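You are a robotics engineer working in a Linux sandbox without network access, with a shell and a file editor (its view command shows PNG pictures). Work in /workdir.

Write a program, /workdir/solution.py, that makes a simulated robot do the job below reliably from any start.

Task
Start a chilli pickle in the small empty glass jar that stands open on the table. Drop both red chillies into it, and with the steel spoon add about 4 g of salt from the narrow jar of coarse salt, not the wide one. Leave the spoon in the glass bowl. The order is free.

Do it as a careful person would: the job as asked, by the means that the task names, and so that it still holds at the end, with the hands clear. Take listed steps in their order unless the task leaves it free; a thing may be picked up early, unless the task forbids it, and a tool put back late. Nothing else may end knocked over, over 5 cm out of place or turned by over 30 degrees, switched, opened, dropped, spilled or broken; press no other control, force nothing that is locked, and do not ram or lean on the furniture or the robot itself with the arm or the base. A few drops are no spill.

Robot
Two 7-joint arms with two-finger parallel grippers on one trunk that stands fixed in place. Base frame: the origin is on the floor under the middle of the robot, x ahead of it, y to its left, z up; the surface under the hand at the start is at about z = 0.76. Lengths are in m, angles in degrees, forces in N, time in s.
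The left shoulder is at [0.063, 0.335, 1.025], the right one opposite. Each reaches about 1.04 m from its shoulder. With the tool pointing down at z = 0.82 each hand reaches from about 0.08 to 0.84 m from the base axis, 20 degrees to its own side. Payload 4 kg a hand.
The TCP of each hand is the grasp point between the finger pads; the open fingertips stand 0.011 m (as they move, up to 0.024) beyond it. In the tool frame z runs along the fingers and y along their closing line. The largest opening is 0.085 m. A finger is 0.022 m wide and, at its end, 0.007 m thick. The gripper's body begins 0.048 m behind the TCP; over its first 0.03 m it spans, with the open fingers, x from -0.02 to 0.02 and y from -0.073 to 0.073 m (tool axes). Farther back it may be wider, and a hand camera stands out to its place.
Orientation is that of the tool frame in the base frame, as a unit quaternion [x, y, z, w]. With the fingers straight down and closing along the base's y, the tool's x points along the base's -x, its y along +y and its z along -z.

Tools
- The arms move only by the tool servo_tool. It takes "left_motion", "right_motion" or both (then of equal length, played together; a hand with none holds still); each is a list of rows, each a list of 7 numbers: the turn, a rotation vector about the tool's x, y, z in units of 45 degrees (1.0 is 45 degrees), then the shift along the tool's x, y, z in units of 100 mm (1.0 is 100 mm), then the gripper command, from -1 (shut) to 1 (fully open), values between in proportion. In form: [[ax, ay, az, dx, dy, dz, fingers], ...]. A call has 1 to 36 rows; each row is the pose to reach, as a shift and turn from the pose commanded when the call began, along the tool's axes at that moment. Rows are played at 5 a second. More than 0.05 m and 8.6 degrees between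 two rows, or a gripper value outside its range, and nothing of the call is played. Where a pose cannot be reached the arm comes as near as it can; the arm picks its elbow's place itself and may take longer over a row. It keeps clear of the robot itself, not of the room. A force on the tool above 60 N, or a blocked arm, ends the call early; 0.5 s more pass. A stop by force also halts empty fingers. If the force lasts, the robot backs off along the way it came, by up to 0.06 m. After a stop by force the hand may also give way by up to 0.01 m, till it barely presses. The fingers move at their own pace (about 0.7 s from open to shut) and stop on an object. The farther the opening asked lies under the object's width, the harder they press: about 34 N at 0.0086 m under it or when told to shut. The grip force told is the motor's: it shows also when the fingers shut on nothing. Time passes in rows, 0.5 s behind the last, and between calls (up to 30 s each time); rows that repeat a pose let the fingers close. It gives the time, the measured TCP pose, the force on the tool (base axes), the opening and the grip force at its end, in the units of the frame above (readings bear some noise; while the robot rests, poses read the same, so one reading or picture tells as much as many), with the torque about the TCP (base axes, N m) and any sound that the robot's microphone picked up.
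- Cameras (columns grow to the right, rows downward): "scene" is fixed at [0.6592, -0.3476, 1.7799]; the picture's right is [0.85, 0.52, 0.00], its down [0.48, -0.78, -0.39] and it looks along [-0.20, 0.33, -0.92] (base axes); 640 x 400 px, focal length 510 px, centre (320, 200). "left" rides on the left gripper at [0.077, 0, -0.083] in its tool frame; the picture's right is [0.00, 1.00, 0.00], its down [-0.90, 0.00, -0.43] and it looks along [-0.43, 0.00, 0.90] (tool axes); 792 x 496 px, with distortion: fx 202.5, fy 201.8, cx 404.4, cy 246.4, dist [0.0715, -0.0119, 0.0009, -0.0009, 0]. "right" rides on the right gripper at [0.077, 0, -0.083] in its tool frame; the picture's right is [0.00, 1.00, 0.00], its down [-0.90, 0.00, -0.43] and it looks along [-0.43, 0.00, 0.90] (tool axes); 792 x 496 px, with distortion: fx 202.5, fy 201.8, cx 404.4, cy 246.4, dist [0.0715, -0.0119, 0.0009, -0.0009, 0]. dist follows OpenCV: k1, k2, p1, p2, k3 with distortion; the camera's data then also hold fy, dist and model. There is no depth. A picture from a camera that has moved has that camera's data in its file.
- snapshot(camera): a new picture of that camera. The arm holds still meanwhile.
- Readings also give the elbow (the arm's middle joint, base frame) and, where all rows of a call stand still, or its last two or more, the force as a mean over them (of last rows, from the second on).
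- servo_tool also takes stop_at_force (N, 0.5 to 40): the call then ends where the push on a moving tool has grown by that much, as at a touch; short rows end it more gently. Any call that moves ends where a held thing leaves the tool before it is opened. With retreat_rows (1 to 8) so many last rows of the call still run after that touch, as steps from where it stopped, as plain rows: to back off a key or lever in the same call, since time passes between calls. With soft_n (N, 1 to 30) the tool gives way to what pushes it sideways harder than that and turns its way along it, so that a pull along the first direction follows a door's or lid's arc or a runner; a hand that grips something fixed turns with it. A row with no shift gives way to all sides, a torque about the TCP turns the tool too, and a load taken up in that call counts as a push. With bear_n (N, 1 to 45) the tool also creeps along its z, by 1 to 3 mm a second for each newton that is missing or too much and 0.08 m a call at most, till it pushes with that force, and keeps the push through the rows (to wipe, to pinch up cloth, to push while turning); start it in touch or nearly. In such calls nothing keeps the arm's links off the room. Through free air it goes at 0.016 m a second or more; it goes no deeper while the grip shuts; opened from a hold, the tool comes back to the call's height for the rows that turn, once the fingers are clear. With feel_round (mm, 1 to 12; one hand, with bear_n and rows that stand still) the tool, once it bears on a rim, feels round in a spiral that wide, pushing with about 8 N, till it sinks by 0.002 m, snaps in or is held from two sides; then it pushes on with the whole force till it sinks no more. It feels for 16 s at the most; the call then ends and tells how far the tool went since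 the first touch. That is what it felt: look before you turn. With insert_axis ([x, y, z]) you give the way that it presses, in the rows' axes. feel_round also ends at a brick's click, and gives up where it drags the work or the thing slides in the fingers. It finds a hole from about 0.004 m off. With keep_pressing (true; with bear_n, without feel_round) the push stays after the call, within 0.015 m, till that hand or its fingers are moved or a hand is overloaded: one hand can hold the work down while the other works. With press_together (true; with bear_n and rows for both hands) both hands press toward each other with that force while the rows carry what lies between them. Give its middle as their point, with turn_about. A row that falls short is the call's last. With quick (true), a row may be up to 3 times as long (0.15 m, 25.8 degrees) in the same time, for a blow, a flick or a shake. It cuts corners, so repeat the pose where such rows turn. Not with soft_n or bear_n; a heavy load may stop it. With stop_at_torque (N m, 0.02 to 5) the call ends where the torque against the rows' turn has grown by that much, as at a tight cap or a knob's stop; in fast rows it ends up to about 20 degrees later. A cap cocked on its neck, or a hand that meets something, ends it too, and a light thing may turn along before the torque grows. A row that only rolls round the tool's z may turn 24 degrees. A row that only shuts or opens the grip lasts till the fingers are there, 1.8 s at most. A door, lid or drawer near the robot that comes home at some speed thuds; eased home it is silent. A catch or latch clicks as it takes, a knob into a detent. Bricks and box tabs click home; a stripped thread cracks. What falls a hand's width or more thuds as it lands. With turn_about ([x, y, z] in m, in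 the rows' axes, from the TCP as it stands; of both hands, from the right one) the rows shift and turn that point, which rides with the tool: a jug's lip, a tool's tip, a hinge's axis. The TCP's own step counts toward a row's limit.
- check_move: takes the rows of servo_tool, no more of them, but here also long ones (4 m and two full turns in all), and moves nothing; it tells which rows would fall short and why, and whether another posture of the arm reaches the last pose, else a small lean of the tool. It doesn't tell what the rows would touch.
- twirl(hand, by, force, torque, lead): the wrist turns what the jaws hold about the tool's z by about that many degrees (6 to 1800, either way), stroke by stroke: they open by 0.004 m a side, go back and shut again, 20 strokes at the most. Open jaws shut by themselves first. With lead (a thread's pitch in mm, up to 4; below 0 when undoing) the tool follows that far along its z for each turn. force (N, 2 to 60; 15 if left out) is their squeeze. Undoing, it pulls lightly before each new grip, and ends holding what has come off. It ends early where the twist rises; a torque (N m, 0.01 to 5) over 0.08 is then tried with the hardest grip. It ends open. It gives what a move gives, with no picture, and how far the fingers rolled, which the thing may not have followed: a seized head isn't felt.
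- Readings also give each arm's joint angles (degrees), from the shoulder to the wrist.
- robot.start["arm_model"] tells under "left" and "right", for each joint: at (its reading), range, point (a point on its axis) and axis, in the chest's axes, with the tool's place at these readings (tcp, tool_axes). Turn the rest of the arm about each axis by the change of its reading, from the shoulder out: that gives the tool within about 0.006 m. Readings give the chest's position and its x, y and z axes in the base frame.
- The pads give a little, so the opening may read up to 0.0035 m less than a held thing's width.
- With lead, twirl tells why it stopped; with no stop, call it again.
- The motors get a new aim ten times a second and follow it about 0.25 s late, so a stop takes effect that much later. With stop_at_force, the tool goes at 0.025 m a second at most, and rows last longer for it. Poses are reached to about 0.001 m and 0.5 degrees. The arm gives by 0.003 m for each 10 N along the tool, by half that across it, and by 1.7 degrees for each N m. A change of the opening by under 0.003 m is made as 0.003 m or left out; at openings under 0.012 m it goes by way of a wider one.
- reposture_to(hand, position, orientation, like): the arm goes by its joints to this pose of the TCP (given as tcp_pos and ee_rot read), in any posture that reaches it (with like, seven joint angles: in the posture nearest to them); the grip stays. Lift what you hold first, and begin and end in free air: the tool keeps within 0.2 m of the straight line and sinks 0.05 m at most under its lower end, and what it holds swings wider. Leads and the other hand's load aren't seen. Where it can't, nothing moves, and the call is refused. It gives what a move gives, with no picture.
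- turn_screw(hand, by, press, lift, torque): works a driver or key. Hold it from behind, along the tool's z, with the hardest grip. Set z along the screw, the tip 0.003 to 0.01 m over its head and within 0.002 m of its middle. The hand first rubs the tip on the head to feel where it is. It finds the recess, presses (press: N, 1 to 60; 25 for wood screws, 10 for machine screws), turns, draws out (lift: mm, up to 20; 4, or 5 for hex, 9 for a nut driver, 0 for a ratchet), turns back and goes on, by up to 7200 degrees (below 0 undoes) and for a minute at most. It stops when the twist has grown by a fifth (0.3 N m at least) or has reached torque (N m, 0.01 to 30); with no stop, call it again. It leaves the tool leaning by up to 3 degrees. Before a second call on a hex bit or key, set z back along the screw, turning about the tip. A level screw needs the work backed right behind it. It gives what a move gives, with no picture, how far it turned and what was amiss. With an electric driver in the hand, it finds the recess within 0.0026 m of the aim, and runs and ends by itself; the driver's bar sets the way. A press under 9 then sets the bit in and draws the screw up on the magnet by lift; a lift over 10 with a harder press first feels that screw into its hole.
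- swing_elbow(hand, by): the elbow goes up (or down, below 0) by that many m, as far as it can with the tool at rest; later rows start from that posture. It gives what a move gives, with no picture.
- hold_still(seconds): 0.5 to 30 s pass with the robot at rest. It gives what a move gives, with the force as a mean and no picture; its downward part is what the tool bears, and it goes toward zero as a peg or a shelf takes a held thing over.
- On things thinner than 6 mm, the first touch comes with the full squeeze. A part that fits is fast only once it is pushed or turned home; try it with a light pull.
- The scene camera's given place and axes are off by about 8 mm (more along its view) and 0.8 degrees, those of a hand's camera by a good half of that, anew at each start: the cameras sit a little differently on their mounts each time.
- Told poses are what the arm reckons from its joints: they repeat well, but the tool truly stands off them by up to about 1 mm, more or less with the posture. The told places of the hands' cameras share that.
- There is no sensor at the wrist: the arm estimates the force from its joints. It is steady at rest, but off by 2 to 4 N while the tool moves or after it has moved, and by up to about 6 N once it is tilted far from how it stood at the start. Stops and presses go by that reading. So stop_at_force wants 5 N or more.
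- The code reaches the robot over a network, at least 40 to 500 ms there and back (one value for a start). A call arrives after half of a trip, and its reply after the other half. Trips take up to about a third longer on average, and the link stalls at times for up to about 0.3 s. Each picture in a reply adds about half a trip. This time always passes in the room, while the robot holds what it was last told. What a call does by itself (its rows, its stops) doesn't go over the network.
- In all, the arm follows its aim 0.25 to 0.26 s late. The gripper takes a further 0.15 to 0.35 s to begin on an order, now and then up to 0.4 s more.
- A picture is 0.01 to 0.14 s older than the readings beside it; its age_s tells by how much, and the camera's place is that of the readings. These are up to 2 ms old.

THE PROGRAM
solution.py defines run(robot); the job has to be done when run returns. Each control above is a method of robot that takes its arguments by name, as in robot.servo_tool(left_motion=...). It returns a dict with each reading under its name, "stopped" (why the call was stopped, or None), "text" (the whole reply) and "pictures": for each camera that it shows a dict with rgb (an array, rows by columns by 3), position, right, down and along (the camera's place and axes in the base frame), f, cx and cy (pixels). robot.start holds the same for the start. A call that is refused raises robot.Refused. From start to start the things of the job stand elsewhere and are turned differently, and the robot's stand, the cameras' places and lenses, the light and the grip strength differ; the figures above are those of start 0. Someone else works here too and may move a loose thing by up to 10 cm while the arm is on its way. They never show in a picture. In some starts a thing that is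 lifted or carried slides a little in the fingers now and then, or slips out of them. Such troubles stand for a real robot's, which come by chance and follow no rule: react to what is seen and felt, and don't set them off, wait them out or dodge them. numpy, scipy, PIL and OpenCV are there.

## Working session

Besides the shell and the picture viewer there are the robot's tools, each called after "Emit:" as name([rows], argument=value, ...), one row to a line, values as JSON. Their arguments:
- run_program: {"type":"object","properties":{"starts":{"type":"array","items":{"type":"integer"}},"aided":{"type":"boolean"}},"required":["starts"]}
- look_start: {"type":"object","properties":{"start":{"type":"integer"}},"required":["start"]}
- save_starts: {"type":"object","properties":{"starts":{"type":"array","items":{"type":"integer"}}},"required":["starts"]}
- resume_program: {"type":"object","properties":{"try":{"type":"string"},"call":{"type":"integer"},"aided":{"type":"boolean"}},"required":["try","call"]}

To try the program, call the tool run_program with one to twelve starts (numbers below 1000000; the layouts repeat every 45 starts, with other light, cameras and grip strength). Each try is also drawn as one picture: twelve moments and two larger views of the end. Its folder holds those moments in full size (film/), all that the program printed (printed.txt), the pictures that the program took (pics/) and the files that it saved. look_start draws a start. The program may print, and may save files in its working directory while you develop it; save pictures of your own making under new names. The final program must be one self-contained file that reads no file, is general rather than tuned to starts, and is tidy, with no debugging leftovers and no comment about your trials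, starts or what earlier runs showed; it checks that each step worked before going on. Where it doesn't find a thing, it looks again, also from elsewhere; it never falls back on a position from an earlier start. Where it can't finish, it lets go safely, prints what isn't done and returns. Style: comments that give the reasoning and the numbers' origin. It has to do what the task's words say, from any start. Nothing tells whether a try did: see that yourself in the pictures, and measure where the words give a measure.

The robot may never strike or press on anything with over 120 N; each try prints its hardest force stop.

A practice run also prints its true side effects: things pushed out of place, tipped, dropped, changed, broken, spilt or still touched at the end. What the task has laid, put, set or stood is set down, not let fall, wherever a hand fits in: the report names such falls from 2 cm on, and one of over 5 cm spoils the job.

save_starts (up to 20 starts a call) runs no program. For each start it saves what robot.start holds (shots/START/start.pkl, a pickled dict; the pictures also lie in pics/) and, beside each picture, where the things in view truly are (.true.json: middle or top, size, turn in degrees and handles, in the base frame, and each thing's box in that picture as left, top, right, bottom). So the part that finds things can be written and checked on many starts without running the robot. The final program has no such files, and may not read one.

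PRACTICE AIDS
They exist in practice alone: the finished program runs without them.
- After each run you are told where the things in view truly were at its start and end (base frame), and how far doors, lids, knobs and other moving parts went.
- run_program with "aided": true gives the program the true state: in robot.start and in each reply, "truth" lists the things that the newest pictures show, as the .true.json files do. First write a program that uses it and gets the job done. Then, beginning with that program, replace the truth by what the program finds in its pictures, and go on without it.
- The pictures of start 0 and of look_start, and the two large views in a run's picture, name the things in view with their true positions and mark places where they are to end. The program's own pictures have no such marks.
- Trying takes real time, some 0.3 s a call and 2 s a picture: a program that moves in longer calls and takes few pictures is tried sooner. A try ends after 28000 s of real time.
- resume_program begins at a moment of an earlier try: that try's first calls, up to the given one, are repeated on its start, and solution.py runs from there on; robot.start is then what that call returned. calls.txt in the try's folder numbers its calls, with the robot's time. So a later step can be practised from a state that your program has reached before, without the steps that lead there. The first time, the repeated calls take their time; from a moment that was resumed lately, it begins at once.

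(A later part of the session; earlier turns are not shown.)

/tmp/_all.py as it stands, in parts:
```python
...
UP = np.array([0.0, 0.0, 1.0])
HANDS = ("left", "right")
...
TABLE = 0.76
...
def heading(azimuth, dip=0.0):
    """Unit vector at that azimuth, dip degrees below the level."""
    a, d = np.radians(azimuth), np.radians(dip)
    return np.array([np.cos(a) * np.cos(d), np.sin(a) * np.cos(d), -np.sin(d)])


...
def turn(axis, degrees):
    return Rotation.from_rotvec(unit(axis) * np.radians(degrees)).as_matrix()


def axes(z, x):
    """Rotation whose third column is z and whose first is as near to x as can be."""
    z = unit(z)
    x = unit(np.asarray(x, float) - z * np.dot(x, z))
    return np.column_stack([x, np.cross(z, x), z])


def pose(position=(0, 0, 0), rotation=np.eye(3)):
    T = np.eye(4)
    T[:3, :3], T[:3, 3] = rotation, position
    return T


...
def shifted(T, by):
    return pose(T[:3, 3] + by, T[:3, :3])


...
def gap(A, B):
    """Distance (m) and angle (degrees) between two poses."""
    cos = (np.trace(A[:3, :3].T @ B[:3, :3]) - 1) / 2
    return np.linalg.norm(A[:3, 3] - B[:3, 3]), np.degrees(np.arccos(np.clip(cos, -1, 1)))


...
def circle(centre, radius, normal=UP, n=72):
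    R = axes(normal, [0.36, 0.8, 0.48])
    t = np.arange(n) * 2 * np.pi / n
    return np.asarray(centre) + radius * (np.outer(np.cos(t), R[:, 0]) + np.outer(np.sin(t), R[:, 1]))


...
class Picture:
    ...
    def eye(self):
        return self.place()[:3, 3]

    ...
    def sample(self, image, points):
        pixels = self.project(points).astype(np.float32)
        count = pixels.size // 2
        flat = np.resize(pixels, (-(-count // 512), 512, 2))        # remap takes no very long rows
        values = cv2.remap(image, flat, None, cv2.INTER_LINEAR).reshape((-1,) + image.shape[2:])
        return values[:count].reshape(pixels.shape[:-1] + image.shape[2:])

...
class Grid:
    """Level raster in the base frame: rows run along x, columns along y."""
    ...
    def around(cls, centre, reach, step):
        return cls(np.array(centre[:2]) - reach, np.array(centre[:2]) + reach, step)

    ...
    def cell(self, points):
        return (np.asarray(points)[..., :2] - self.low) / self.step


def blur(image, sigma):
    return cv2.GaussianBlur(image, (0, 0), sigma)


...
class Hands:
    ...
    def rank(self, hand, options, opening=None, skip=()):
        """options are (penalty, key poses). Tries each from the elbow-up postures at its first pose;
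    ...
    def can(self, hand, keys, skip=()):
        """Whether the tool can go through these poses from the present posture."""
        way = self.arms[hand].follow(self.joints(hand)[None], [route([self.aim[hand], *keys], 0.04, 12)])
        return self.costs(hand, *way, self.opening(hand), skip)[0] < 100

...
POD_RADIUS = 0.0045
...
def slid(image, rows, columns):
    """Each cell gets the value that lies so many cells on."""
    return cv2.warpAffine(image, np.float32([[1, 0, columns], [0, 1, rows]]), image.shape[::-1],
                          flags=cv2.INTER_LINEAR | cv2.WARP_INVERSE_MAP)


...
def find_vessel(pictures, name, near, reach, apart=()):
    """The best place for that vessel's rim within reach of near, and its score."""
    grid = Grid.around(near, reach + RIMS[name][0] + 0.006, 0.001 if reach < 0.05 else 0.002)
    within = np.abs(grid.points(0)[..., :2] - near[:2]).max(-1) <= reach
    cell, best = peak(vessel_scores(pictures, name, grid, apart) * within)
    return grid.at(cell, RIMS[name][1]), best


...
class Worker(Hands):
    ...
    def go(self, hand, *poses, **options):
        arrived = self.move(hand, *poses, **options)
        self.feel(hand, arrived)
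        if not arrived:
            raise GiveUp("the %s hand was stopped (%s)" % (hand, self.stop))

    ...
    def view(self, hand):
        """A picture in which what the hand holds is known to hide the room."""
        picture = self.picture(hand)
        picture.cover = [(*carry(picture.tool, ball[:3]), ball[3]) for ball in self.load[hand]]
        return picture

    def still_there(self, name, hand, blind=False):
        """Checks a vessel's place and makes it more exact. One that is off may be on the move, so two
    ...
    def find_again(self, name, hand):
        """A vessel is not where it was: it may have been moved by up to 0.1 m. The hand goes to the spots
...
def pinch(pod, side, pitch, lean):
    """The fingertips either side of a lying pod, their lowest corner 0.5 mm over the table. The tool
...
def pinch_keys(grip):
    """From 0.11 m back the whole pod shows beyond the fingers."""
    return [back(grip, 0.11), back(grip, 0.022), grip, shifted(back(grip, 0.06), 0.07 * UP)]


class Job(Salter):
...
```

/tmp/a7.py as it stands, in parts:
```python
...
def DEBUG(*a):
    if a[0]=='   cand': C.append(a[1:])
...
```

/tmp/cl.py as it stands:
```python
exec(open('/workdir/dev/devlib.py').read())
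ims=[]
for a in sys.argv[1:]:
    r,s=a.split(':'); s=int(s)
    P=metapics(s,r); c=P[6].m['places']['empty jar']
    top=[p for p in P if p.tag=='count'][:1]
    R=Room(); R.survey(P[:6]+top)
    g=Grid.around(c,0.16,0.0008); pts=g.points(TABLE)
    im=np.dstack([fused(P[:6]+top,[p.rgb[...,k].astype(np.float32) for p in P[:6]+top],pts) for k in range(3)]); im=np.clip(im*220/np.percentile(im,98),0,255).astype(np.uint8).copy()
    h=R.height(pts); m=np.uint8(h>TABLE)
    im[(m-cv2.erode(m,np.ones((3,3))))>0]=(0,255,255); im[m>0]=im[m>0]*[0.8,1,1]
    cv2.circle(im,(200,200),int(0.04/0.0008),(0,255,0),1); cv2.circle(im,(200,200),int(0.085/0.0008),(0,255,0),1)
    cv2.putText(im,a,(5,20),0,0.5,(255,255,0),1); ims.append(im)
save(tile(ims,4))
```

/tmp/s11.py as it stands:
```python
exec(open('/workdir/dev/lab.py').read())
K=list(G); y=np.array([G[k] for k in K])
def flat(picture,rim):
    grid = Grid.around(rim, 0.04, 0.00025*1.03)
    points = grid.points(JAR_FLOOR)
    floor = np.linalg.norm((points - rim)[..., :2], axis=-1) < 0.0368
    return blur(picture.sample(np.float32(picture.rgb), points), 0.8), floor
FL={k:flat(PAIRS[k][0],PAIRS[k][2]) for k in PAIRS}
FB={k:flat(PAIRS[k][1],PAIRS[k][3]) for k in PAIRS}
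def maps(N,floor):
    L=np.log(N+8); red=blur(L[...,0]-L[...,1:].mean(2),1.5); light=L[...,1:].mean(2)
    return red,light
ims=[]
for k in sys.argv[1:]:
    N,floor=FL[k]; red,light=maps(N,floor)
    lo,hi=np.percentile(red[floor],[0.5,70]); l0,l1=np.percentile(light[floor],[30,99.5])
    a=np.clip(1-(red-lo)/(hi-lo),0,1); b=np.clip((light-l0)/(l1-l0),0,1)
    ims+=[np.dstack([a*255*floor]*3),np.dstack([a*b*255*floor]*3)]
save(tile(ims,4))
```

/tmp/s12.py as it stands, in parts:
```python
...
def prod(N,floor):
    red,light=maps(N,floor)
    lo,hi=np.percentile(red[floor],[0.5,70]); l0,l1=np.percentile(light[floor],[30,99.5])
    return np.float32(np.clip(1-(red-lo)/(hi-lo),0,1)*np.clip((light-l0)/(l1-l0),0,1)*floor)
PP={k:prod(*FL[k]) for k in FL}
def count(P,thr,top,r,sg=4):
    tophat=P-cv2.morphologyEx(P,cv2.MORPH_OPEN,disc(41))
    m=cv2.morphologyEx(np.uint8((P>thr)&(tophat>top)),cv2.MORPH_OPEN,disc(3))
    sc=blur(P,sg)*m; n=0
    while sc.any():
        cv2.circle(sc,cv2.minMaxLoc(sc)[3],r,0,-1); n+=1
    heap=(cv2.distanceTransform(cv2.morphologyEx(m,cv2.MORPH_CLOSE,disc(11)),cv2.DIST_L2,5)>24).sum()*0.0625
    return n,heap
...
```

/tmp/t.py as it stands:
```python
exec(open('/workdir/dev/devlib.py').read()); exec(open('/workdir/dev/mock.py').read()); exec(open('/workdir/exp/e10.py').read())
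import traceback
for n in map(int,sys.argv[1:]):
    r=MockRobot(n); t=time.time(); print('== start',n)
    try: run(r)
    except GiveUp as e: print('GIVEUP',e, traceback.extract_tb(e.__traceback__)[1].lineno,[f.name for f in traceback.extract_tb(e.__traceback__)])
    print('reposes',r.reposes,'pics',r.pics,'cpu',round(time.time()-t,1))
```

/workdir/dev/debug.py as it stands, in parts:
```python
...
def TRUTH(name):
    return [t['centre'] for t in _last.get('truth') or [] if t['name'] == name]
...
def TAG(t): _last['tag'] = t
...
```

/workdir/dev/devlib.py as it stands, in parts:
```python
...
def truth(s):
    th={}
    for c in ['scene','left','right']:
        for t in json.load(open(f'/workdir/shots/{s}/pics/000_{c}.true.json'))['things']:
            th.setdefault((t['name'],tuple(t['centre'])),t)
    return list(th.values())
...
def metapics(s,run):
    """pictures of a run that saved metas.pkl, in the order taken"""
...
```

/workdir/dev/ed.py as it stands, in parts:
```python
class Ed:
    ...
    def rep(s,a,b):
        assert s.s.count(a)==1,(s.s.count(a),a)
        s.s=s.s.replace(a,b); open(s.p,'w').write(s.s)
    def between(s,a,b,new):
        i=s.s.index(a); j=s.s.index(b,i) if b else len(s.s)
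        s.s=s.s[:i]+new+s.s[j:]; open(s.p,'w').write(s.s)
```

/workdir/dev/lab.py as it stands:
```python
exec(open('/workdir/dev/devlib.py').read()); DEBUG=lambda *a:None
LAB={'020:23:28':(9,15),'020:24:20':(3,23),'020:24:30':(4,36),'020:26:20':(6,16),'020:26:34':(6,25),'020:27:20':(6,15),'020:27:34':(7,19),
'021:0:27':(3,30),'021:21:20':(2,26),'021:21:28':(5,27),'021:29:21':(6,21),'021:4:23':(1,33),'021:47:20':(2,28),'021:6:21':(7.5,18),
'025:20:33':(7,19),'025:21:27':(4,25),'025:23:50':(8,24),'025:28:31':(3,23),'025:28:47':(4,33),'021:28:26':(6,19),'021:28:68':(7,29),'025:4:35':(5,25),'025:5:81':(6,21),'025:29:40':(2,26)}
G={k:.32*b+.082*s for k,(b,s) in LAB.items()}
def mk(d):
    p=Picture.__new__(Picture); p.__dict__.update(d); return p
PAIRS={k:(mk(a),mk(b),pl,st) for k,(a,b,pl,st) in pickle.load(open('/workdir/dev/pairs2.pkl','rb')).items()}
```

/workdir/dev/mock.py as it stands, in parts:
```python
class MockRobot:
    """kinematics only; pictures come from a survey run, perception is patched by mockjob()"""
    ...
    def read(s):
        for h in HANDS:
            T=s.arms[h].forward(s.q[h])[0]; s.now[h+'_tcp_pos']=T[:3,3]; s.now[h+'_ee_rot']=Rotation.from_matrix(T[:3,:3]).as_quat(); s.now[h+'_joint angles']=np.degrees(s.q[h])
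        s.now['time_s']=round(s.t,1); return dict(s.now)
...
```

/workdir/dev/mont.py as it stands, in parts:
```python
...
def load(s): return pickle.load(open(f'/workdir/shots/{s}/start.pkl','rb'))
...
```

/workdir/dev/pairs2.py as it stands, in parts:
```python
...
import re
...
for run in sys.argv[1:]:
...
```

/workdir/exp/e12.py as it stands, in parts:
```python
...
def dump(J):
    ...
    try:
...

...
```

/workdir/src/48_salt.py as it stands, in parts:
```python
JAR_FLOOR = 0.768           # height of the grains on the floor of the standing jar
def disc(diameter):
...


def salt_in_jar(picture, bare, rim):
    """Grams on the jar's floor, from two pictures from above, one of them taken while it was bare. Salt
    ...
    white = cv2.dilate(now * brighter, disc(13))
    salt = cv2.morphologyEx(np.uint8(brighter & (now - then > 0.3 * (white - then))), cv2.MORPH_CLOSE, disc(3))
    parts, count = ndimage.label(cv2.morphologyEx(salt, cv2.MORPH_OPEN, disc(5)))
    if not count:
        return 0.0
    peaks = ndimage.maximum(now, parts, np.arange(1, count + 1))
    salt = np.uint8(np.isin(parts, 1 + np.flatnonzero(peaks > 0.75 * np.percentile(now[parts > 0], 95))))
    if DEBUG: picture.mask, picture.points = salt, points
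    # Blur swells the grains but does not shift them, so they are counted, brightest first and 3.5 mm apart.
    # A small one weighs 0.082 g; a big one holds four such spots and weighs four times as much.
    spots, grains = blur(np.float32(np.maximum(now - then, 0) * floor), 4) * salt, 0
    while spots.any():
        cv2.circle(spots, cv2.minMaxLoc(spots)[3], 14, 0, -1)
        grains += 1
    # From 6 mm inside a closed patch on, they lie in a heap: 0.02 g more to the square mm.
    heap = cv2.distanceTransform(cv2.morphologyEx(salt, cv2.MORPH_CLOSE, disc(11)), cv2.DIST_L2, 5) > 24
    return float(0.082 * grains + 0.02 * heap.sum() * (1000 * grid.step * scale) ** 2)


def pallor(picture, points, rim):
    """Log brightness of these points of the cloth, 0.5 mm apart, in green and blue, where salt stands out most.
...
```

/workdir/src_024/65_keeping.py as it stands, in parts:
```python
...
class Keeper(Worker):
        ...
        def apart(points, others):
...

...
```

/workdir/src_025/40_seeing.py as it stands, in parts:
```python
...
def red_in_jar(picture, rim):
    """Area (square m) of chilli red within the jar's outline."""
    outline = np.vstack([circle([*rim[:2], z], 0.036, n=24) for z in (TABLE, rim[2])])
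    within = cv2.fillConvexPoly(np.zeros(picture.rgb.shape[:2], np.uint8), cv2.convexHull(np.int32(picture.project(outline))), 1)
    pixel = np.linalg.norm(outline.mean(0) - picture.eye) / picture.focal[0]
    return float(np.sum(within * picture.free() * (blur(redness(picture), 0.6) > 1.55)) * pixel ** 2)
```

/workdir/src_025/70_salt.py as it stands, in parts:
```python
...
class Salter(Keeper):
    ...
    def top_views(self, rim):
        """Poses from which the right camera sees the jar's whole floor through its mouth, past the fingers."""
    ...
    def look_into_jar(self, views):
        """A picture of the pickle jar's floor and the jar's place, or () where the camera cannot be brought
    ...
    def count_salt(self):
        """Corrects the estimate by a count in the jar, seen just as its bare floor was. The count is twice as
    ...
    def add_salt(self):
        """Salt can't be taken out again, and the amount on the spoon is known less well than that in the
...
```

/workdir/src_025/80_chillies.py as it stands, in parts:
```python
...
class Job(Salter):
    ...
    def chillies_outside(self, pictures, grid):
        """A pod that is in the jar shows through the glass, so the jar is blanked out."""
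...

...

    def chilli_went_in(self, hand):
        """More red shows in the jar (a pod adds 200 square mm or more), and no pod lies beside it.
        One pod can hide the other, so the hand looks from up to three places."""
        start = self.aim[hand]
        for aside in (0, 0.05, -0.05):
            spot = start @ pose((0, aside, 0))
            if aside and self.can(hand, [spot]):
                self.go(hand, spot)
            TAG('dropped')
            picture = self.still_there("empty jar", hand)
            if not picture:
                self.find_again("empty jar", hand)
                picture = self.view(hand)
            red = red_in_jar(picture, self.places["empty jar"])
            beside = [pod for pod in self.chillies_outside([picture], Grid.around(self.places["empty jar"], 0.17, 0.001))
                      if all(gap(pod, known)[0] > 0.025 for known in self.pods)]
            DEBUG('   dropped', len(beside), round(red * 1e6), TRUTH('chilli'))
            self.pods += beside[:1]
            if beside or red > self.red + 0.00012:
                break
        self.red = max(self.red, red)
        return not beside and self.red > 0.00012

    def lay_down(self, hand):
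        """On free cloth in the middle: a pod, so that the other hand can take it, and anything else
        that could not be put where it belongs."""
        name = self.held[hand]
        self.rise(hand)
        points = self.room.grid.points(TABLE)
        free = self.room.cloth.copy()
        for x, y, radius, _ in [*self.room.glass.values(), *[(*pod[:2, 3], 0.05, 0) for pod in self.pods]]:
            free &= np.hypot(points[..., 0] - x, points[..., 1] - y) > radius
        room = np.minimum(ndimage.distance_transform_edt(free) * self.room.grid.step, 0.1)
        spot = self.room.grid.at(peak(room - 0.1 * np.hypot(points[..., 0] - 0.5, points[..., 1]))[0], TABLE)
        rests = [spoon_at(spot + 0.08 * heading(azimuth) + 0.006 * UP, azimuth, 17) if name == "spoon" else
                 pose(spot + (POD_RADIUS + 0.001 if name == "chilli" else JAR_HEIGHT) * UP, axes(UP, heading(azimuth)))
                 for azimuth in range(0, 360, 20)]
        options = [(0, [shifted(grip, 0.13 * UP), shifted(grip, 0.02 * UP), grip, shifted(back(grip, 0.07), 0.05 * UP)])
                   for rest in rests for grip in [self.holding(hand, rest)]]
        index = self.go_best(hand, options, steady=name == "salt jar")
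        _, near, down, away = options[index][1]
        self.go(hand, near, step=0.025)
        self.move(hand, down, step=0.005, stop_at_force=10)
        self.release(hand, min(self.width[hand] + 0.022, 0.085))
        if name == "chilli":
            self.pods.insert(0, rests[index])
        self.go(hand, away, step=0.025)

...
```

```bash
cd /workdir && head -30 dev/cl.py; cat > /tmp/s13.py <<'E'
exec(open('/tmp/s12.py').read().split("if __na"+"me__")[0])
out={}
for d in sorted(glob.glob('/workdir/runs/01[3-9]_start*')):
    run=os.path.basename(d)[:3]; s=int(d.split('start')[-1])
    if not os.path.exists(d+'/metas.pkl'): continue
    for p in [p for p in metapics(s,run) if p.tag=='count']:
        place,score=find_vessel([p],'empty jar',p.m['places']['empty jar'],0.04)
        off=np.linalg.norm((p.eye-place)[:2])
        if off>0.03 or score<0.35: continue
        k='%s:%d:%d'%(run,s,p.k); out[k]=(p.__dict__,place); print(k,round(0.095*count(prod(*flat(p,place)),0.5,-1,13)[0],2),round(off,3),round(p.eye[2],3))
pickle.dump(out,open('/workdir/dev/singles.pkl','wb'))
for k in PAIRS:
    if k not in G: print(k,round(0.095*count(PP[k],0.5,-1,13)[0],2))
E
python3 /tmp/s13.py
```

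```text
exec(open('/workdir/dev/devlib.py').read())
DEBUG=None
C={}
for d in pickle.load(open('/workdir/dev/counts.pkl','rb')):
    p=Picture.__new__(Picture); p.__dict__.update(d); C[p.id]=p
def floorpic(p,cell=0.00015,r=0.041):
    g=Grid.around(p.place_,r,cell); px=p.project(g.points(0.768)).astype(np.float32)
    im=cv2.remap(p.rgb,px,None,cv2.INTER_LANCZOS4).astype(np.float32)[::-1,::-1]
    im=np.ascontiguousarray(np.clip(im/np.percentile(im[...,0],99.7)*245,0,255).astype(np.uint8)); cv2.putText(im,p.id,(5,20),0,0.6,(255,255,0),2); return im
LAB={'012:3:22':0.81,'012:3:29':4.53,'012:5:22':0.49,'012:7:22':0,'012:7:29':5.75,'015:11:18':4.2,'015:12:22':4.05,'015:5:36':3.9,'017:5:16':0,'018:13:18':3.39,'018:13:25':4.11,'018:14:23':3.01,'018:14:35':4.03,'018:17:18':2.77,'018:17:26':4.6,'018:19:20':3.3,'018:19:31':4.56,'019:12:22':3.42,'019:20:18':3.67,'019:21:18':2.98,'019:21:28':5.5,'019:21:35':6.5,'019:22:18':3.24,'019:22:25':5.03}
015:11:18 4.46 0.01 0.999
015:12:21 4.28 0.024 1.0
015:12:22 4.18 0.015 0.999
015:5:36 4.94 0.02 1.0
017:5:16 1.8 0.013 1.0
017:5:30 1.8 0.014 0.999
018:13:18 3.33 0.015 0.998
018:13:25 4.28 0.014 0.999
018:14:23 3.14 0.019 1.001
018:14:35 4.37 0.007 1.0
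018:17:18 2.85 0.013 1.001
018:17:26 5.61 0.017 1.0
018:19:20 3.04 0.007 1.0
018:19:31 4.66 0.015 0.999
019:12:22 2.94 0.018 1.001
019:20:18 3.52 0.014 0.999
019:21:18 2.56 0.011 1.0
019:21:28 4.18 0.011 1.0
019:21:35 4.75 0.011 1.0
019:21:43 5.7 0.011 1.001
019:21:54 6.08 0.01 1.001
019:21:61 6.55 0.011 1.001
019:21:68 6.65 0.01 1.001
019:21:75 6.84 0.011 1.0
019:21:83 7.03 0.01 1.0
019:21:91 7.22 0.009 1.0
019:21:98 7.41 0.01 1.0
019:21:106 7.79 0.01 1.0
019:21:113 8.36 0.01 1.0
019:21:120 8.74 0.009 1.0
019:21:127 8.64 0.01 0.999
019:22:18 2.94 0.011 1.0
019:22:25 4.46 0.011 0.999
020:27:56 3.33
021:28:38 3.14
021:28:61 3.52
021:4:32 3.42
021:6:32 3.99
025:28:40 3.33
025:29:33 2.85
```

```bash
cd /workdir && python3 - <<'E'
exec(open('/workdir/dev/ed.py').read()); e=Ed('src/48_salt.py')
e.between('''def salt_in_jar(''','''def pallor(''','''def floor_of_jar(picture, rim):
    """The cloth under the jar, 0.25 mm to the cell, and the cells that are seen through the jar's floor."""
    points = Grid.around(rim, 0.05, 0.00025).points(TABLE)
    through = picture.eye + (points - picture.eye) * (picture.eye[2] - JAR_FLOOR) / (picture.eye[2] - TABLE)
    return points, np.linalg.norm((through - rim)[..., :2], axis=-1) < 0.0368


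def count_spots(strength, salt, apart):
    """Blur swells the grains but does not shift them, so they are counted, brightest first and so many cells
    apart. A small grain weighs 0.082 g; a big one holds four such spots and weighs four times as much."""
    spots, count = blur(np.float32(strength), 4) * salt, 0
    while spots.max() > 0:
        cv2.circle(spots, cv2.minMaxLoc(spots)[3], apart, 0, -1)
        count += 1
    return count


def salt_by_colour(picture, rim):
    """Grams on the jar's floor, good to about an eighth: salt is both its greyest and its brightest part.
    That misses the grains in shade, so each spot stands for 0.095 g."""
    points, floor = floor_of_jar(picture, rim)
    colour = np.log(blur(picture.sample(np.float32(picture.rgb), points), 0.8) + 8)
    light = colour[..., 1:].mean(2)
    red = blur(colour[..., 0] - light, 1.5)
    white = (np.interp(red, np.percentile(red[floor], [0.5, 70]), (1, 0))
             * np.interp(light, np.percentile(light[floor], [30, 99.5]), (0, 1)) * floor)
    return 0.095 * count_spots(white, cv2.morphologyEx(np.uint8(white > 0.5), cv2.MORPH_OPEN, disc(3)), 13)


def salt_by_change(picture, bare, rim):
    """The same, good to about a twelfth, with a picture of the bare floor on the same cloth: salt is what
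    has grown brighter in green and blue, where the cloth is dark."""
    points, floor = floor_of_jar(picture, rim)
    now, then = (blur(p.sample(np.float32(p.rgb[..., 1:].mean(2)), points), 0.8) + 8 for p in (picture, bare))

    def misfit(shift):
        change = np.log(now / slid(then, *shift).clip(1))[floor]
        return np.mean(np.minimum(np.abs(change - np.median(change)), 0.1))

    then = slid(then, *min(itertools.product(range(-5, 6), repeat=2), key=misfit)).clip(1)
    # The cloth between the grains tells how the light has changed.
    change = np.log(now / then)
    light = np.median(change[floor])
    for _ in range(2):
        cloth = np.float32(floor & (cv2.dilate(np.uint8(np.abs(change - light) > 0.1), disc(5)) == 0))
        light = blur(change * cloth, 24) / (blur(cloth, 24) + 1e-9)
    then, brighter = then * np.exp(light), floor & (change - light > 0.1)
    # A grain's shaded facets reach 0.3 of the way from the cloth to its own white.
    white = cv2.dilate(now * brighter, disc(13))
    salt = cv2.morphologyEx(np.uint8(brighter & (now - then > 0.3 * (white - then))), cv2.MORPH_CLOSE, disc(3))
    parts, count = ndimage.label(cv2.morphologyEx(salt, cv2.MORPH_OPEN, disc(5)))
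    if not count:
        return 0.0
    peaks = ndimage.maximum(now, parts, np.arange(1, count + 1))
    salt = np.uint8(np.isin(parts, 1 + np.flatnonzero(peaks > 0.75 * np.percentile(now[parts > 0], 95))))
    # From 6 mm inside a closed patch on, the grains lie on each other: 1.2 mg more to the cell.
    heap = cv2.distanceTransform(cv2.morphologyEx(salt, cv2.MORPH_CLOSE, disc(11)), cv2.DIST_L2, 5) > 24
    return 0.082 * count_spots(np.maximum(now - then, 0) * floor, salt, 14) + 0.0012 * heap.sum()


''')
e=Ed('src/70_salt.py')
e.between('''    def count_salt(self):''','''    def add_salt(self):''','''    def count_salt(self):
        """Corrects the estimate by a count in the jar, seen just as its bare floor was if that can be. The count
        is twice as exact as the guess on the spoon, less so where the jar has shifted to other cloth. It is never
        let stray far from that guess, so that one which misses grains cannot go on asking for more."""
        if not self.bare:
            return
        bare, stood = self.bare
        seen = self.look_into_jar(lambda rim: [(-20, [shifted(bare.tool, rim - stood)])] + self.top_views(rim))
        if seen:
            picture, rim = seen
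            alike = np.interp(gap(picture.tool, bare.tool)[0], (0.01, 0.03), (1, 0))
            counted = np.average([salt_by_change(picture, bare, rim), salt_by_colour(picture, rim)], weights=[1.5 * alike, 1])
            DEBUG('   counted %.2f alike %.2f (change %.2f colour %.2f)' % (counted, alike, salt_by_change(picture, bare, rim), salt_by_colour(picture, rim)))
            self.salt += (0.6 + 0.2 * alike) * (counted - self.salt)
            self.salt = float(np.clip(self.salt, 0.7 * self.spooned, 1.5 * self.spooned))

''')
E
python3 - <<'E'
exec(open('/workdir/dev/lab.py').read())
r=[]
for k,(p,b,pl,st) in PAIRS.items():
    g=salt_by_change(p,b,pl); c=salt_by_colour(p,pl); print(k,round(g,2),round(c,2),round(G.get(k,0),2)); 
    if k in G: r.append([g/G[k],c/G[k],(.6*g+.4*c)/G[k]])
print(np.mean(r,0),np.std(r,0),np.min(r,0),np.max(r,0))
E
grep -n "salt_in_jar" -r dev/*.py exp/*.py src/*.py | cut -c1-120
```

```text
020:23:28 4.1 4.08 4.11
020:24:20 2.95 3.33 2.85
020:24:30 4.18 4.75 4.23
020:26:20 2.95 3.33 3.23
020:26:34 3.75 4.08 3.97
020:27:20 3.28 3.04 3.15
020:27:34 3.61 3.61 3.8
020:27:56 3.85 3.42 0
021:0:27 3.47 4.08 3.42
021:21:20 2.95 3.04 2.77
021:21:28 3.94 3.99 3.81
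021:28:26 2.88 3.52 3.48
021:28:38 3.83 3.71 0
021:28:61 3.61 4.18 0
021:28:68 4.61 4.46 4.62
021:29:21 3.94 4.37 3.64
021:4:23 3.28 3.42 3.03
021:4:32 10.4 3.61 0
021:47:20 3.2 3.23 2.94
021:6:21 3.48 3.52 3.88
021:6:32 4.86 4.18 0
025:20:33 4.02 4.18 3.8
025:21:27 3.36 3.61 3.33
025:23:50 4.35 4.56 4.53
025:28:31 2.38 2.94 2.85
025:28:40 3.66 3.61 0
025:28:47 4.0 3.9 3.99
025:29:33 2.79 3.23 0
025:29:40 2.95 3.33 2.77
025:4:35 3.69 3.71 3.65
025:5:81 3.53 4.56 3.64
[0.99486535 1.06583865 1.02325467] [0.07056683 0.08974115 0.06692487] [0.82829212 0.90686275 0.90123059] [1.08923706 1.25205931 1.12858869]
dev/cache_counts.py:15:            print(p.id,(p.eye-place).round(3),round(score,2),round(salt_in_jar(p,place),2))
dev/cnt.py:12:        g=salt_in_jar(p,bare,place); t='%s:%s:%d %.2f moved %.0f'%(run,s,p.k,g,1000*np.linalg.norm(place-s
dev/mock.py:70:def salt_in_jar(p,b,r): ROBOT.salt+=3.3 if ROBOT.salt==0 else 0.7; return ROBOT.salt
dev/pairs2.py:11:        k='%s:%d:%d'%(run,s,p.k); out[k]=(p.__dict__,bare.__dict__,place,stood); print(k,round(salt_in_
dev/sub.py:10:        t=time.time(); g=salt_in_jar(C[a],C[b],C[a].place_)
```

```bash
cd /workdir && python3 - <<'E'
exec(open('/workdir/dev/ed.py').read()); e=Ed('src/48_salt.py')
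e.rep('def count_spots(strength, salt, apart):','def count_spots(strength, salt):')
e.rep('''brightest first and so many cells
    apart. A small''','''brightest first and 3.5 mm
    apart. A small''')
e.rep('[3], apart, 0, -1)','[3], 14, 0, -1)'); e.rep('disc(3)), 13)','disc(3)))'); e.rep('* floor, salt, 14)','* floor, salt)')
e=Ed('dev/mock.py'); e.rep("def salt_in_jar(p,b,r): ROBOT.salt+=3.3 if ROBOT.salt==0 else 0.7; return ROBOT.salt","""_seen={}
def salt_by_colour(p,r):
    if id(p) not in _seen: ROBOT.salt+=3.3 if ROBOT.salt==0 else 0.7; _seen[id(p)]=(p,ROBOT.salt)
    return _seen[id(p)][1]
def salt_by_change(p,b,r): return salt_by_colour(p,r)""")
E
sed -i 's/salt_in_jar(p,bare,place)/salt_by_change(p,bare,place)/' dev/pairs2.py
python3 - <<'E'
exec(open('/workdir/dev/lab.py').read())
r=[]
for k,(p,b,pl,st) in PAIRS.items():
    g=salt_by_change(p,b,pl); c=salt_by_colour(p,pl)
    if k in G: r.append([g/G[k],c/G[k],(.6*g+.4*c)/G[k]])
print(np.mean(r,0),np.std(r,0),np.min(r,0),np.max(r,0))
L={'015:11:18':4.2,'015:12:22':4.05,'015:5:36':3.9,'018:13:18':3.39,'018:13:25':4.11,'018:14:23':3.01,'018:14:35':4.03,'018:17:18':2.77,'018:17:26':4.6,'018:19:20':3.3,'018:19:31':4.56,'019:12:22':3.42,'019:20:18':3.67,'019:21:18':2.98,'019:21:28':5.5,'019:22:18':3.24,'019:22:25':5.03}
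S=pickle.load(open('/workdir/dev/singles.pkl','rb')); r=[salt_by_colour(mk(S[k][0]),S[k][1])/L[k] for k in L]; print(np.round(r,2),np.mean(r),np.std(r))
E
```

```text
[0.99486535 0.98363713 0.99037406] [0.07056683 0.09143829 0.06713694] [0.82829212 0.83333333 0.85752731] [1.08923706 1.13095238 1.10284204]
[1.09 1.03 1.14 0.95 1.04 1.01 1.06 1.03 1.16 0.92 1.04 0.86 0.93 0.86 0.76 0.91 0.89] 0.9814723209113754 0.10467659163736581
```

```bash
cd /workdir && python3 - <<'E'
exec(open('/workdir/dev/ed.py').read()); e=Ed('src/40_seeing.py')
e.rep('''    """Area (square m) of chilli red within the jar's outline."""
    outline = np.vstack([circle([*rim[:2], z], 0.036, n=24) for z in (TABLE, rim[2])])''','''    """Area (square m) of chilli red within the outline of the jar's lower 70 mm, as high as a pod can lean."""
    outline = np.vstack([circle([*rim[:2], z], 0.036, n=24) for z in (TABLE, TABLE + 0.07)])''')
e=Ed('src/80_chillies.py')
e.between('''    def chilli_went_in(''','''    def lay_down(''','''    def chilli_went_in(self, hand):
        """More red shows in the jar: a pod adds 200 square mm or more. One pod can hide the other, so the
        hand looks from up to three places; then it is enough that no pod lies beside the jar."""
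        start, before = self.aim[hand], self.red
        for aside in (0, 0.05, -0.05):
            spot = start @ pose((0, aside, 0))
            if aside and self.can(hand, [spot]):
                self.go(hand, spot)
            TAG('dropped')
            picture = self.still_there("empty jar", hand)
            if not picture:
                self.find_again("empty jar", hand)
                picture = self.view(hand)
            self.red = max(self.red, red_in_jar(picture, self.places["empty jar"]))
            DEBUG('   dropped', round(self.red * 1e6), TRUTH('chilli'))
            if self.red > before + 0.00012:
                return True
            for pod in self.chillies_outside([picture], Grid.around(self.places["empty jar"], 0.17, 0.001)):
                if all(gap(pod, known)[0] > 0.025 for known in self.pods):
                    self.pods.append(pod)
                    return False
        return before > 0.00012

''')
E
python3 - <<'E'
exec(open('/workdir/dev/devlib.py').read()); DEBUG=lambda *a:None
for d in sorted(glob.glob('/workdir/runs/02[015]_start*')):
    run=os.path.basename(d)[:3]; s=int(d.split('start')[-1]); out=[]
    for p in metapics(s,run):
        if p.tag=='dropped': out.append((p.m['time'],round(red_in_jar(p,p.m['places']['empty jar'])*1e6)))
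    print(run,s,out)
E
```

```text
020 23 [(328.4, 464), (403.2, 934)]
020 24 [(229.8, 429), (262.0, 627)]
020 26 [(279.5, 435), (311.5, 660)]
020 27 [(404.9, 509), (426.1, 863)]
021 0 [(226.7, 269), (253.0, 539)]
021 18 [(363.7, 464), (421.1, 830)]
021 21 [(263.0, 362), (289.2, 588)]
021 28 [(477.3, 460), (506.1, 800)]
021 29 [(211.1, 264), (343.1, 627)]
021 4 [(295.3, 482), (327.1, 635), (328.9, 636)]
021 47 [(246.4, 480), (285.0, 742)]
021 6 [(250.9, 435), (276.3, 809)]
025 18 [(457.7, 551)]
025 20 [(239.8, 334), (265.2, 616)]
025 21 [(232.5, 367), (258.6, 555)]
025 23 [(355.6, 453), (386.1, 913)]
025 28 [(321.9, 458), (349.6, 787)]
025 29 [(275.5, 333), (304.7, 646)]
025 4 [(304.6, 434), (337.4, 556), (339.3, 549), (341.3, 680)]
025 5 [(399.6, 360), (428.0, 792)]
```

```bash
cd /workdir && python3 - <<'E'
exec(open('/workdir/dev/devlib.py').read()); DEBUG=lambda *a:None
S={'l':np.array([.063,.335,1.025]),'r':np.array([.063,-.335,1.025])}
for s in (16,18,25):
    print(s)
    for t in truth(s):
        if any(w in t['name'] for w in ('chilli','jar','bowl','spoon')):
            c=np.array(t['centre']); print('  ',t['name'],c,{h:round(np.linalg.norm(c-p),3) for h,p in S.items()},t.get('turn_deg',t.get('turn')))
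E
cat dev/t.py; sed -n 1,90p dev/mock.py
```

```text
16
   chilli [ 0.981 -0.609  0.763] {'l': np.float64(1.343), 'r': np.float64(0.993)} None
   empty jar [ 0.999 -0.22   0.819] {'l': np.float64(1.108), 'r': np.float64(0.965)} None
   chilli [ 1.193 -0.643  0.764] {'l': np.float64(1.517), 'r': np.float64(1.2)} None
   spoon [ 0.84  -0.217  0.8  ] {'l': np.float64(0.979), 'r': np.float64(0.817)} None
   salt jar [0.982 0.174 0.821] {'l': np.float64(0.955), 'r': np.float64(1.07)} None
   glass bowl [ 0.842 -0.262  0.787] {'l': np.float64(1.01), 'r': np.float64(0.818)} None
   steel bowl [ 0.555 -0.07   0.815] {'l': np.float64(0.671), 'r': np.float64(0.597)} None
18
   chilli [ 0.618 -0.205  0.763] {'l': np.float64(0.817), 'r': np.float64(0.627)} None
   empty jar [0.996 0.13  0.819] {'l': np.float64(0.977), 'r': np.float64(1.063)} None
   chilli [ 0.835 -0.459  0.764] {'l': np.float64(1.138), 'r': np.float64(0.824)} None
   spoon [0.794 0.172 0.8  ] {'l': np.float64(0.782), 'r': np.float64(0.918)} None
   salt jar [1.008 0.481 0.821] {'l': np.float64(0.978), 'r': np.float64(1.265)} None
   glass bowl [0.764 0.139 0.787] {'l': np.float64(0.766), 'r': np.float64(0.879)} None
25
   chilli [ 1.16  -0.54   0.763] {'l': np.float64(1.427), 'r': np.float64(1.146)} None
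   empty jar [ 0.992 -0.015  0.819] {'l': np.float64(1.014), 'r': np.float64(1.004)} None
   chilli [ 1.377 -0.496  0.764] {'l': np.float64(1.576), 'r': np.float64(1.349)} None
   spoon [ 0.84  -0.117  0.8  ] {'l': np.float64(0.927), 'r': np.float64(0.838)} None
   salt jar [0.87  0.256 0.821] {'l': np.float64(0.836), 'r': np.float64(1.021)} None
   glass bowl [ 0.842 -0.162  0.787] {'l': np.float64(0.954), 'r': np.float64(0.833)} None
import sys
exec(open('/workdir/dev/devlib.py').read()); exec(open('/workdir/dev/mock.py').read()); exec(open(sys.argv[1]).read())
import traceback
if os.environ.get('Q'): DEBUG=lambda *a:print(*a) if a[0]=='STEP' and os.environ['Q']=='2' else None
if os.environ.get('V'):
    _p=Hands.play
    def _play(self,hand,path,*a,**k):
        r=_p(self,hand,path,*a,**k); T=self.tool(hand)
        print('     play',hand,len(path),T[:3,3].round(2),round(azimuth_of(T[:3,2])),round(dip_of(T[:3,2])),np.degrees(self.joints(hand)).round().astype(int).tolist(),[f.name for f in traceback.extract_stack()][2:5]); return r
    Hands.play=_play
for n in map(int,sys.argv[2:]):
    r=ROBOT=MockRobot(n); t=time.time(); print('== start',n)
    try: run(r)
    except GiveUp as e: print('GIVEUP',e, traceback.extract_tb(e.__traceback__)[1].lineno,[f.name for f in traceback.extract_tb(e.__traceback__)])
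    print('t',r.t.__round__(),'reposes',r.reposes,'pics',r.pics,'cpu',round(time.time()-t,1))
class MockRobot:
    """kinematics only; pictures come from a survey run, perception is patched by mockjob()"""
    class Refused(Exception): pass
    def __init__(s,n):
        s.start=pickle.load(open(f'/workdir/shots/{n}/start.pkl','rb')); s.now=dict(s.start); s.t=0; s.n=n
        s.arms={h:Arm(s.start,h) for h in HANDS}; s.q={h:np.radians(s.start[h+'_joint angles']) for h in HANDS}
        s.cmd={h:s.arms[h].forward(s.q[h])[0] for h in HANDS}; s.log=[]; s.block={h:0 for h in HANDS}; s.reposes=0; s.pics=0; s.now['stopped']=None
    def read(s):
        for h in HANDS:
            T=s.arms[h].forward(s.q[h])[0]; s.now[h+'_tcp_pos']=T[:3,3]; s.now[h+'_ee_rot']=Rotation.from_matrix(T[:3,:3]).as_quat(); s.now[h+'_joint angles']=np.degrees(s.q[h])
        s.now['time_s']=round(s.t,1); return dict(s.now)
    def snapshot(s,camera):
        s.t+=.4; s.pics+=1; d=dict(s.start['pictures'][camera]); C=s.arms[camera].forward(s.q[camera])[0]@CAM
        d.update(position=C[:3,3],right=C[:3,0],down=C[:3,1],along=C[:3,2]); return dict(pictures={camera:d},text='')
    def hold_still(s,seconds): s.t+=seconds; return s.read()
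    def servo_tool(s,**k):
        for h in HANDS:
            if h+'_motion' in k:
                rows=k[h+'_motion']; assert 1<=len(rows)<=36
                P=[s.cmd[h]@pose(np.array(r[3:6])*.1,Rotation.from_rotvec(np.array(r[:3])*np.pi/4).as_matrix()) for r in rows]
                for A,B in zip([s.cmd[h]]+P,P):
                    d,a=gap(A,B); assert d<=0.05 and a<=8.6,(d,a)
                qs,e=s.arms[h].follow(s.q[h][None],[route([s.cmd[h]]+P,0.02,4)]); s.q[h]=qs[0,-1]; s.cmd[h]=P[-1]
                if e.max()>0.003: print('   MOCK short',h,e.max(),np.degrees(s.q[h]).round()); s.cmd[h]=s.arms[h].forward(s.q[h])[0]
                s.now[h+'_gripper_width']=max(s.block[h],(rows[-1][6]+1)*0.0425); s.t+=len(rows)*.2+.9
        return s.read()
    def reposture_to(s,hand,position,orientation,like):
        if os.environ.get('R'): print('   refuse',[f.name for f in traceback.extract_stack()][-7:-2]); raise s.Refused('no')
        T=pose(position,Rotation.from_quat(orientation).as_matrix()); q=s.arms[hand].approach(np.radians(like)[None],T[None],10)[0][0]
        s.t+=1+np.degrees(abs(q-s.q[hand]).max())/20; s.q[hand]=q; s.cmd[hand]=T; s.reposes+=1; return s.read()
def _swing(s,hand,by):
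    u=s.arms[hand].upright([s.cmd[hand]]); s.q[hand]=u[0 if s.q[hand][5]>0 else 1]; s.t+=3; return s.read()
MockRobot.swing_elbow=_swing
def _survey(self):
    n=self.robot.n; ROBOT.job=self
    self.look_from(VIEWS)
    real=glob.glob(f'/workdir/dev/cache_*_{n}.pkl')
    self.room.heights[:]=TABLE; P=self.room.grid.points(0)[...,:2]; T=truth(n)
    for t in T:
        if t['name'] not in RIMS and t['name'] not in('spoon','chilli') and t['foot_top_z'][1]>0.775 and max(t['size'][:2])<0.3:
            m=np.linalg.norm(P-t['centre'][:2],axis=-1)<min(t['size'][:2])/2+0.01; self.room.heights[m]=np.maximum(self.room.heights[m],min(0.885,t['foot_top_z'][1]+0.015))
    b=tfind(n,'glass bowl')[0]; R=turn(UP,b['yaw']+90); bc=np.array(b['centre'])
    for off,r,top in(((.192,.287),.068,.885),((-.148,.007),.045,.82),((-.098,.247),.08,.80),((.07,.27),.04,.83)):
        self.room.heights[np.linalg.norm(P-(bc+R@[*off,0])[:2],axis=-1)<r]=top
    if real: self.room.survey(survey(n,sorted(real)[-1].split('_')[-2]))
    for name in RIMS: self.note(name,np.array([*tfind(n,name)[0]['centre'][:2],RIMS[name][1]]))
    self.robot.spoon=leaning(self.places['glass bowl'],np.array([[b['yaw']+90+6.7,6.5,.0585,0]]))[0]
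    self.room.cloth=self.room.heights==TABLE
    self.robot.pods=[pose([*t['centre'][:2],TABLE+POD_RADIUS],axes(UP,heading(t['yaw']+90))) for t in tfind(n,'chilli')[:2]]
    self.robot.salt=0
def _grasp(self,hand,name,widths,in_hand,balls):
    self.robot.block[hand]=sum(widths)/2; _g(self,hand,name,widths,in_hand,balls)
    if name=='chilli':
        P=self.robot.pods; P.pop(int(np.argmin([gap(p,self.tool(hand))[0] for p in P])))
def _release(self,hand,opening):
    T=self.tool(hand)@self.in_hand[hand]
    if self.held[hand]=='spoon': self.robot.spoon=T
    if self.held[hand]=='chilli' and T[2,3]<0.8: self.robot.pods.append(T)
    self.robot.block[hand]=0; _r(self,hand,opening)
_g,_r=Job.grasp,Job.release
Job.survey=_survey; Job.grasp=_grasp; Job.release=_release
Job.still_there=lambda s,n,h,b=0:s.view(h)
TAG=lambda t:None; TRUTH=lambda n:[]
fit_held_spoon=lambda *a,**k:(None,0)
find_leaning_spoon=lambda p,b:(ROBOT.spoon,1)
find_chillies=lambda p,g:[x.copy() for x in ROBOT.pods if np.all((g.cell(x[:3,3])>0)&(g.cell(x[:3,3])<g.shape))]
find_vessel=lambda p,n,near,*a:(np.array([*near[:2],RIMS[n][1]]),1)
fit_held_jar=lambda p,g:(g,1)
def salt_on_spoon(p,s,heaped): return (3.3 if ROBOT.job.salt==0 else 0.7) if heaped else 0
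_seen={}
def salt_by_colour(p,r):
    if id(p) not in _seen: ROBOT.salt+=3.3 if ROBOT.salt==0 else 0.7; _seen[id(p)]=(p,ROBOT.salt)
    return _seen[id(p)][1]
def salt_by_change(p,b,r): return salt_by_colour(p,r)
def red_in_jar(p,r): ROBOT.red=getattr(ROBOT,'red',0)+0.0003; return ROBOT.red
if os.environ.get('T'):
    RNG=np.random.default_rng(int(os.environ['T']))
    def _there(s,name,hand,b=0):
        R=s.robot; R.true=getattr(R,'true',None) or dict(s.places); p=s.view(hand)
        if name in s.room.glass and RNG.random()<0.08:
            for _ in range(30):
                new=R.true[name]+RNG.uniform(0.03,0.1)*heading(RNG.uniform(0,360)); r=RIMS[name][2]+0.012
                if s.room.height(circle(new,r,n=16)).max()<=TABLE and all(np.linalg.norm((new-o)[:2])>r+RIMS[k][2] for k,o in R.true.items() if k!=name and k in s.room.glass):
                    print('  MOVED',name,(new-R.true[name]).round(3),[f.name for f in traceback.extract_stack()][-5:-1])
                    if name=='glass bowl' and s.held['right']!='spoon': R.spoon=shifted(R.spoon,new-R.true[name])
                    R.true[name]=new; return None
        return p if np.linalg.norm((s.places[name]-R.true[name])[:2])<0.012 else None
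    Job.still_there=_there
    vessel_scores=lambda p,n,g,*a:np.exp(-np.sum((g.points(0)-ROBOT.true[n])[...,:2]**2,-1)/0.003**2)
    _servo=MockRobot.servo_tool
```

```bash
cd /workdir && cat > /tmp/p1.py <<'E'
exec(open('/workdir/dev/devlib.py').read()); exec(open('/workdir/dev/mock.py').read()); DEBUG=lambda *a:None
ROBOT=MockRobot(18); j=Job(ROBOT); j.room.heights[:]=TABLE
def pinch2(pod,side,pitch,lean,yaw): return pinch(pod@pose(rotation=turn(UP,yaw)),side,pitch,lean)
sets={'now':list(itertools.product((1,-1),(0,15,28,40),(0,-15,15),(0,))),
 'pitch':list(itertools.product((1,-1),(0,15,28,40,52,62),(0,-15,15),(0,))),
 'p+lean':list(itertools.product((1,-1),(0,15,28,40,52,62),(0,-15,15,-28,28),(0,))),
 'p+yaw':list(itertools.product((1,-1),(0,15,28,40,52,62),(0,-15,15),(0,-30,30))),
 'p+yaw45':list(itertools.product((1,-1),(40,52,62),(0,-15,15),(0,-25,25,-45,45)))}
for d in (0.75,0.8,0.85,0.9,0.95,0.98):
    row={}
    for n,ways in sets.items():
        ok=''
        for a in range(0,91,15):
            pod=pose([0.063+d*np.cos(.15),-0.335+d*np.sin(.15),TABLE+POD_RADIUS],axes(UP,heading(a+8.6)))
            ok+='#' if j.rank('right',[(0,pinch_keys(pinch2(pod,*w))) for w in ways],0.036,HANDS) else '.'
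        row[n]=ok
    print(d,row)
E
python3 /tmp/p1.py; grep -h "chilli" runs/025_start18/log.txt | tail -3; tail -20 runs/025_start18/log.txt | cut -c1-220
```

```text
0.75 {'now': '#######', 'pitch': '#######', 'p+lean': '#######', 'p+yaw': '#######', 'p+yaw45': '#######'}
0.8 {'now': '#######', 'pitch': '#######', 'p+lean': '#######', 'p+yaw': '#######', 'p+yaw45': '#######'}
0.85 {'now': '#####..', 'pitch': '#####..', 'p+lean': '#######', 'p+yaw': '#######', 'p+yaw45': '#######'}
0.9 {'now': '####...', 'pitch': '#####..', 'p+lean': '######.', 'p+yaw': '#######', 'p+yaw45': '#######'}
0.95 {'now': '.##....', 'pitch': '####...', 'p+lean': '#####..', 'p+yaw': '######.', 'p+yaw45': '#######'}
0.98 {'now': '.......', 'pitch': '###....', 'p+lean': '####...', 'p+yaw': '#####..', 'p+yaw45': '######.'}
      pic 80 left 496.4  ['look_from', 'search_chillies', 'add_chillies']
STEP drop both red chillies in 496.4 1 out of reach
STEP drop both red chillies in 512.7 1 out of reach
MISHAP 1 out of reach 512.7 None [array([0.822, 0.182, 1.031]), array([ 0.68 , -0.169,  1.02 ])]
   pinch plans []
   pinch plans []
MISHAP 1 out of reach 512.7 None [array([0.822, 0.182, 1.031]), array([ 0.68 , -0.169,  1.02 ])]
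STEP drop both red chillies in 512.7 1 out of reach
      pic 87 left 515.7  ['view', 'still_there', 'come_to']
   check salt jar [1.0063 0.4821 0.8835] [-0.0002  0.0014  0.    ] 0.78 dip 65 [[1.007, 0.482, 0.821]]
      pic 88 left 515.7  ['view', 'still_there', 'stays']
   check salt jar [1.0062 0.4803 0.8835] [-0.0001 -0.0018  0.    ] 0.77 dip 64 [[1.007, 0.482, 0.821]]
      pic 89 left 520.8  ['view', 'still_there', 'stays']
   check salt jar [1.0065 0.4808 0.8835] [0.0003 0.0005 0.    ] 0.78 dip 65 [[1.007, 0.482, 0.821]]
STEP leave the salt jar in its place 520.8 None
      pic 90 left 524.0  ['view', 'still_there', 'come_to']
   check empty jar [0.9474 0.1565 0.878 ] [0.0001 0.0003 0.    ] 0.67 dip 64 [[0.948, 0.157, 0.819]]
      pic 91 left 524.0  ['view', 'still_there', 'stays']
   check empty jar [0.9474 0.1566 0.878 ] [0.     0.0001 0.    ] 0.71 dip 64 [[0.948, 0.157, 0.819]]
      pic 92 left 529.0  ['view', 'still_there', 'stays']
   check empty jar [0.9472 0.1567 0.878 ] [-0.0003  0.0001  0.    ] 0.71 dip 64 [[0.948, 0.157, 0.819]]
STEP leave the pickle jar in its place 529.0 None
STEP clear the hands 529.0 None
```

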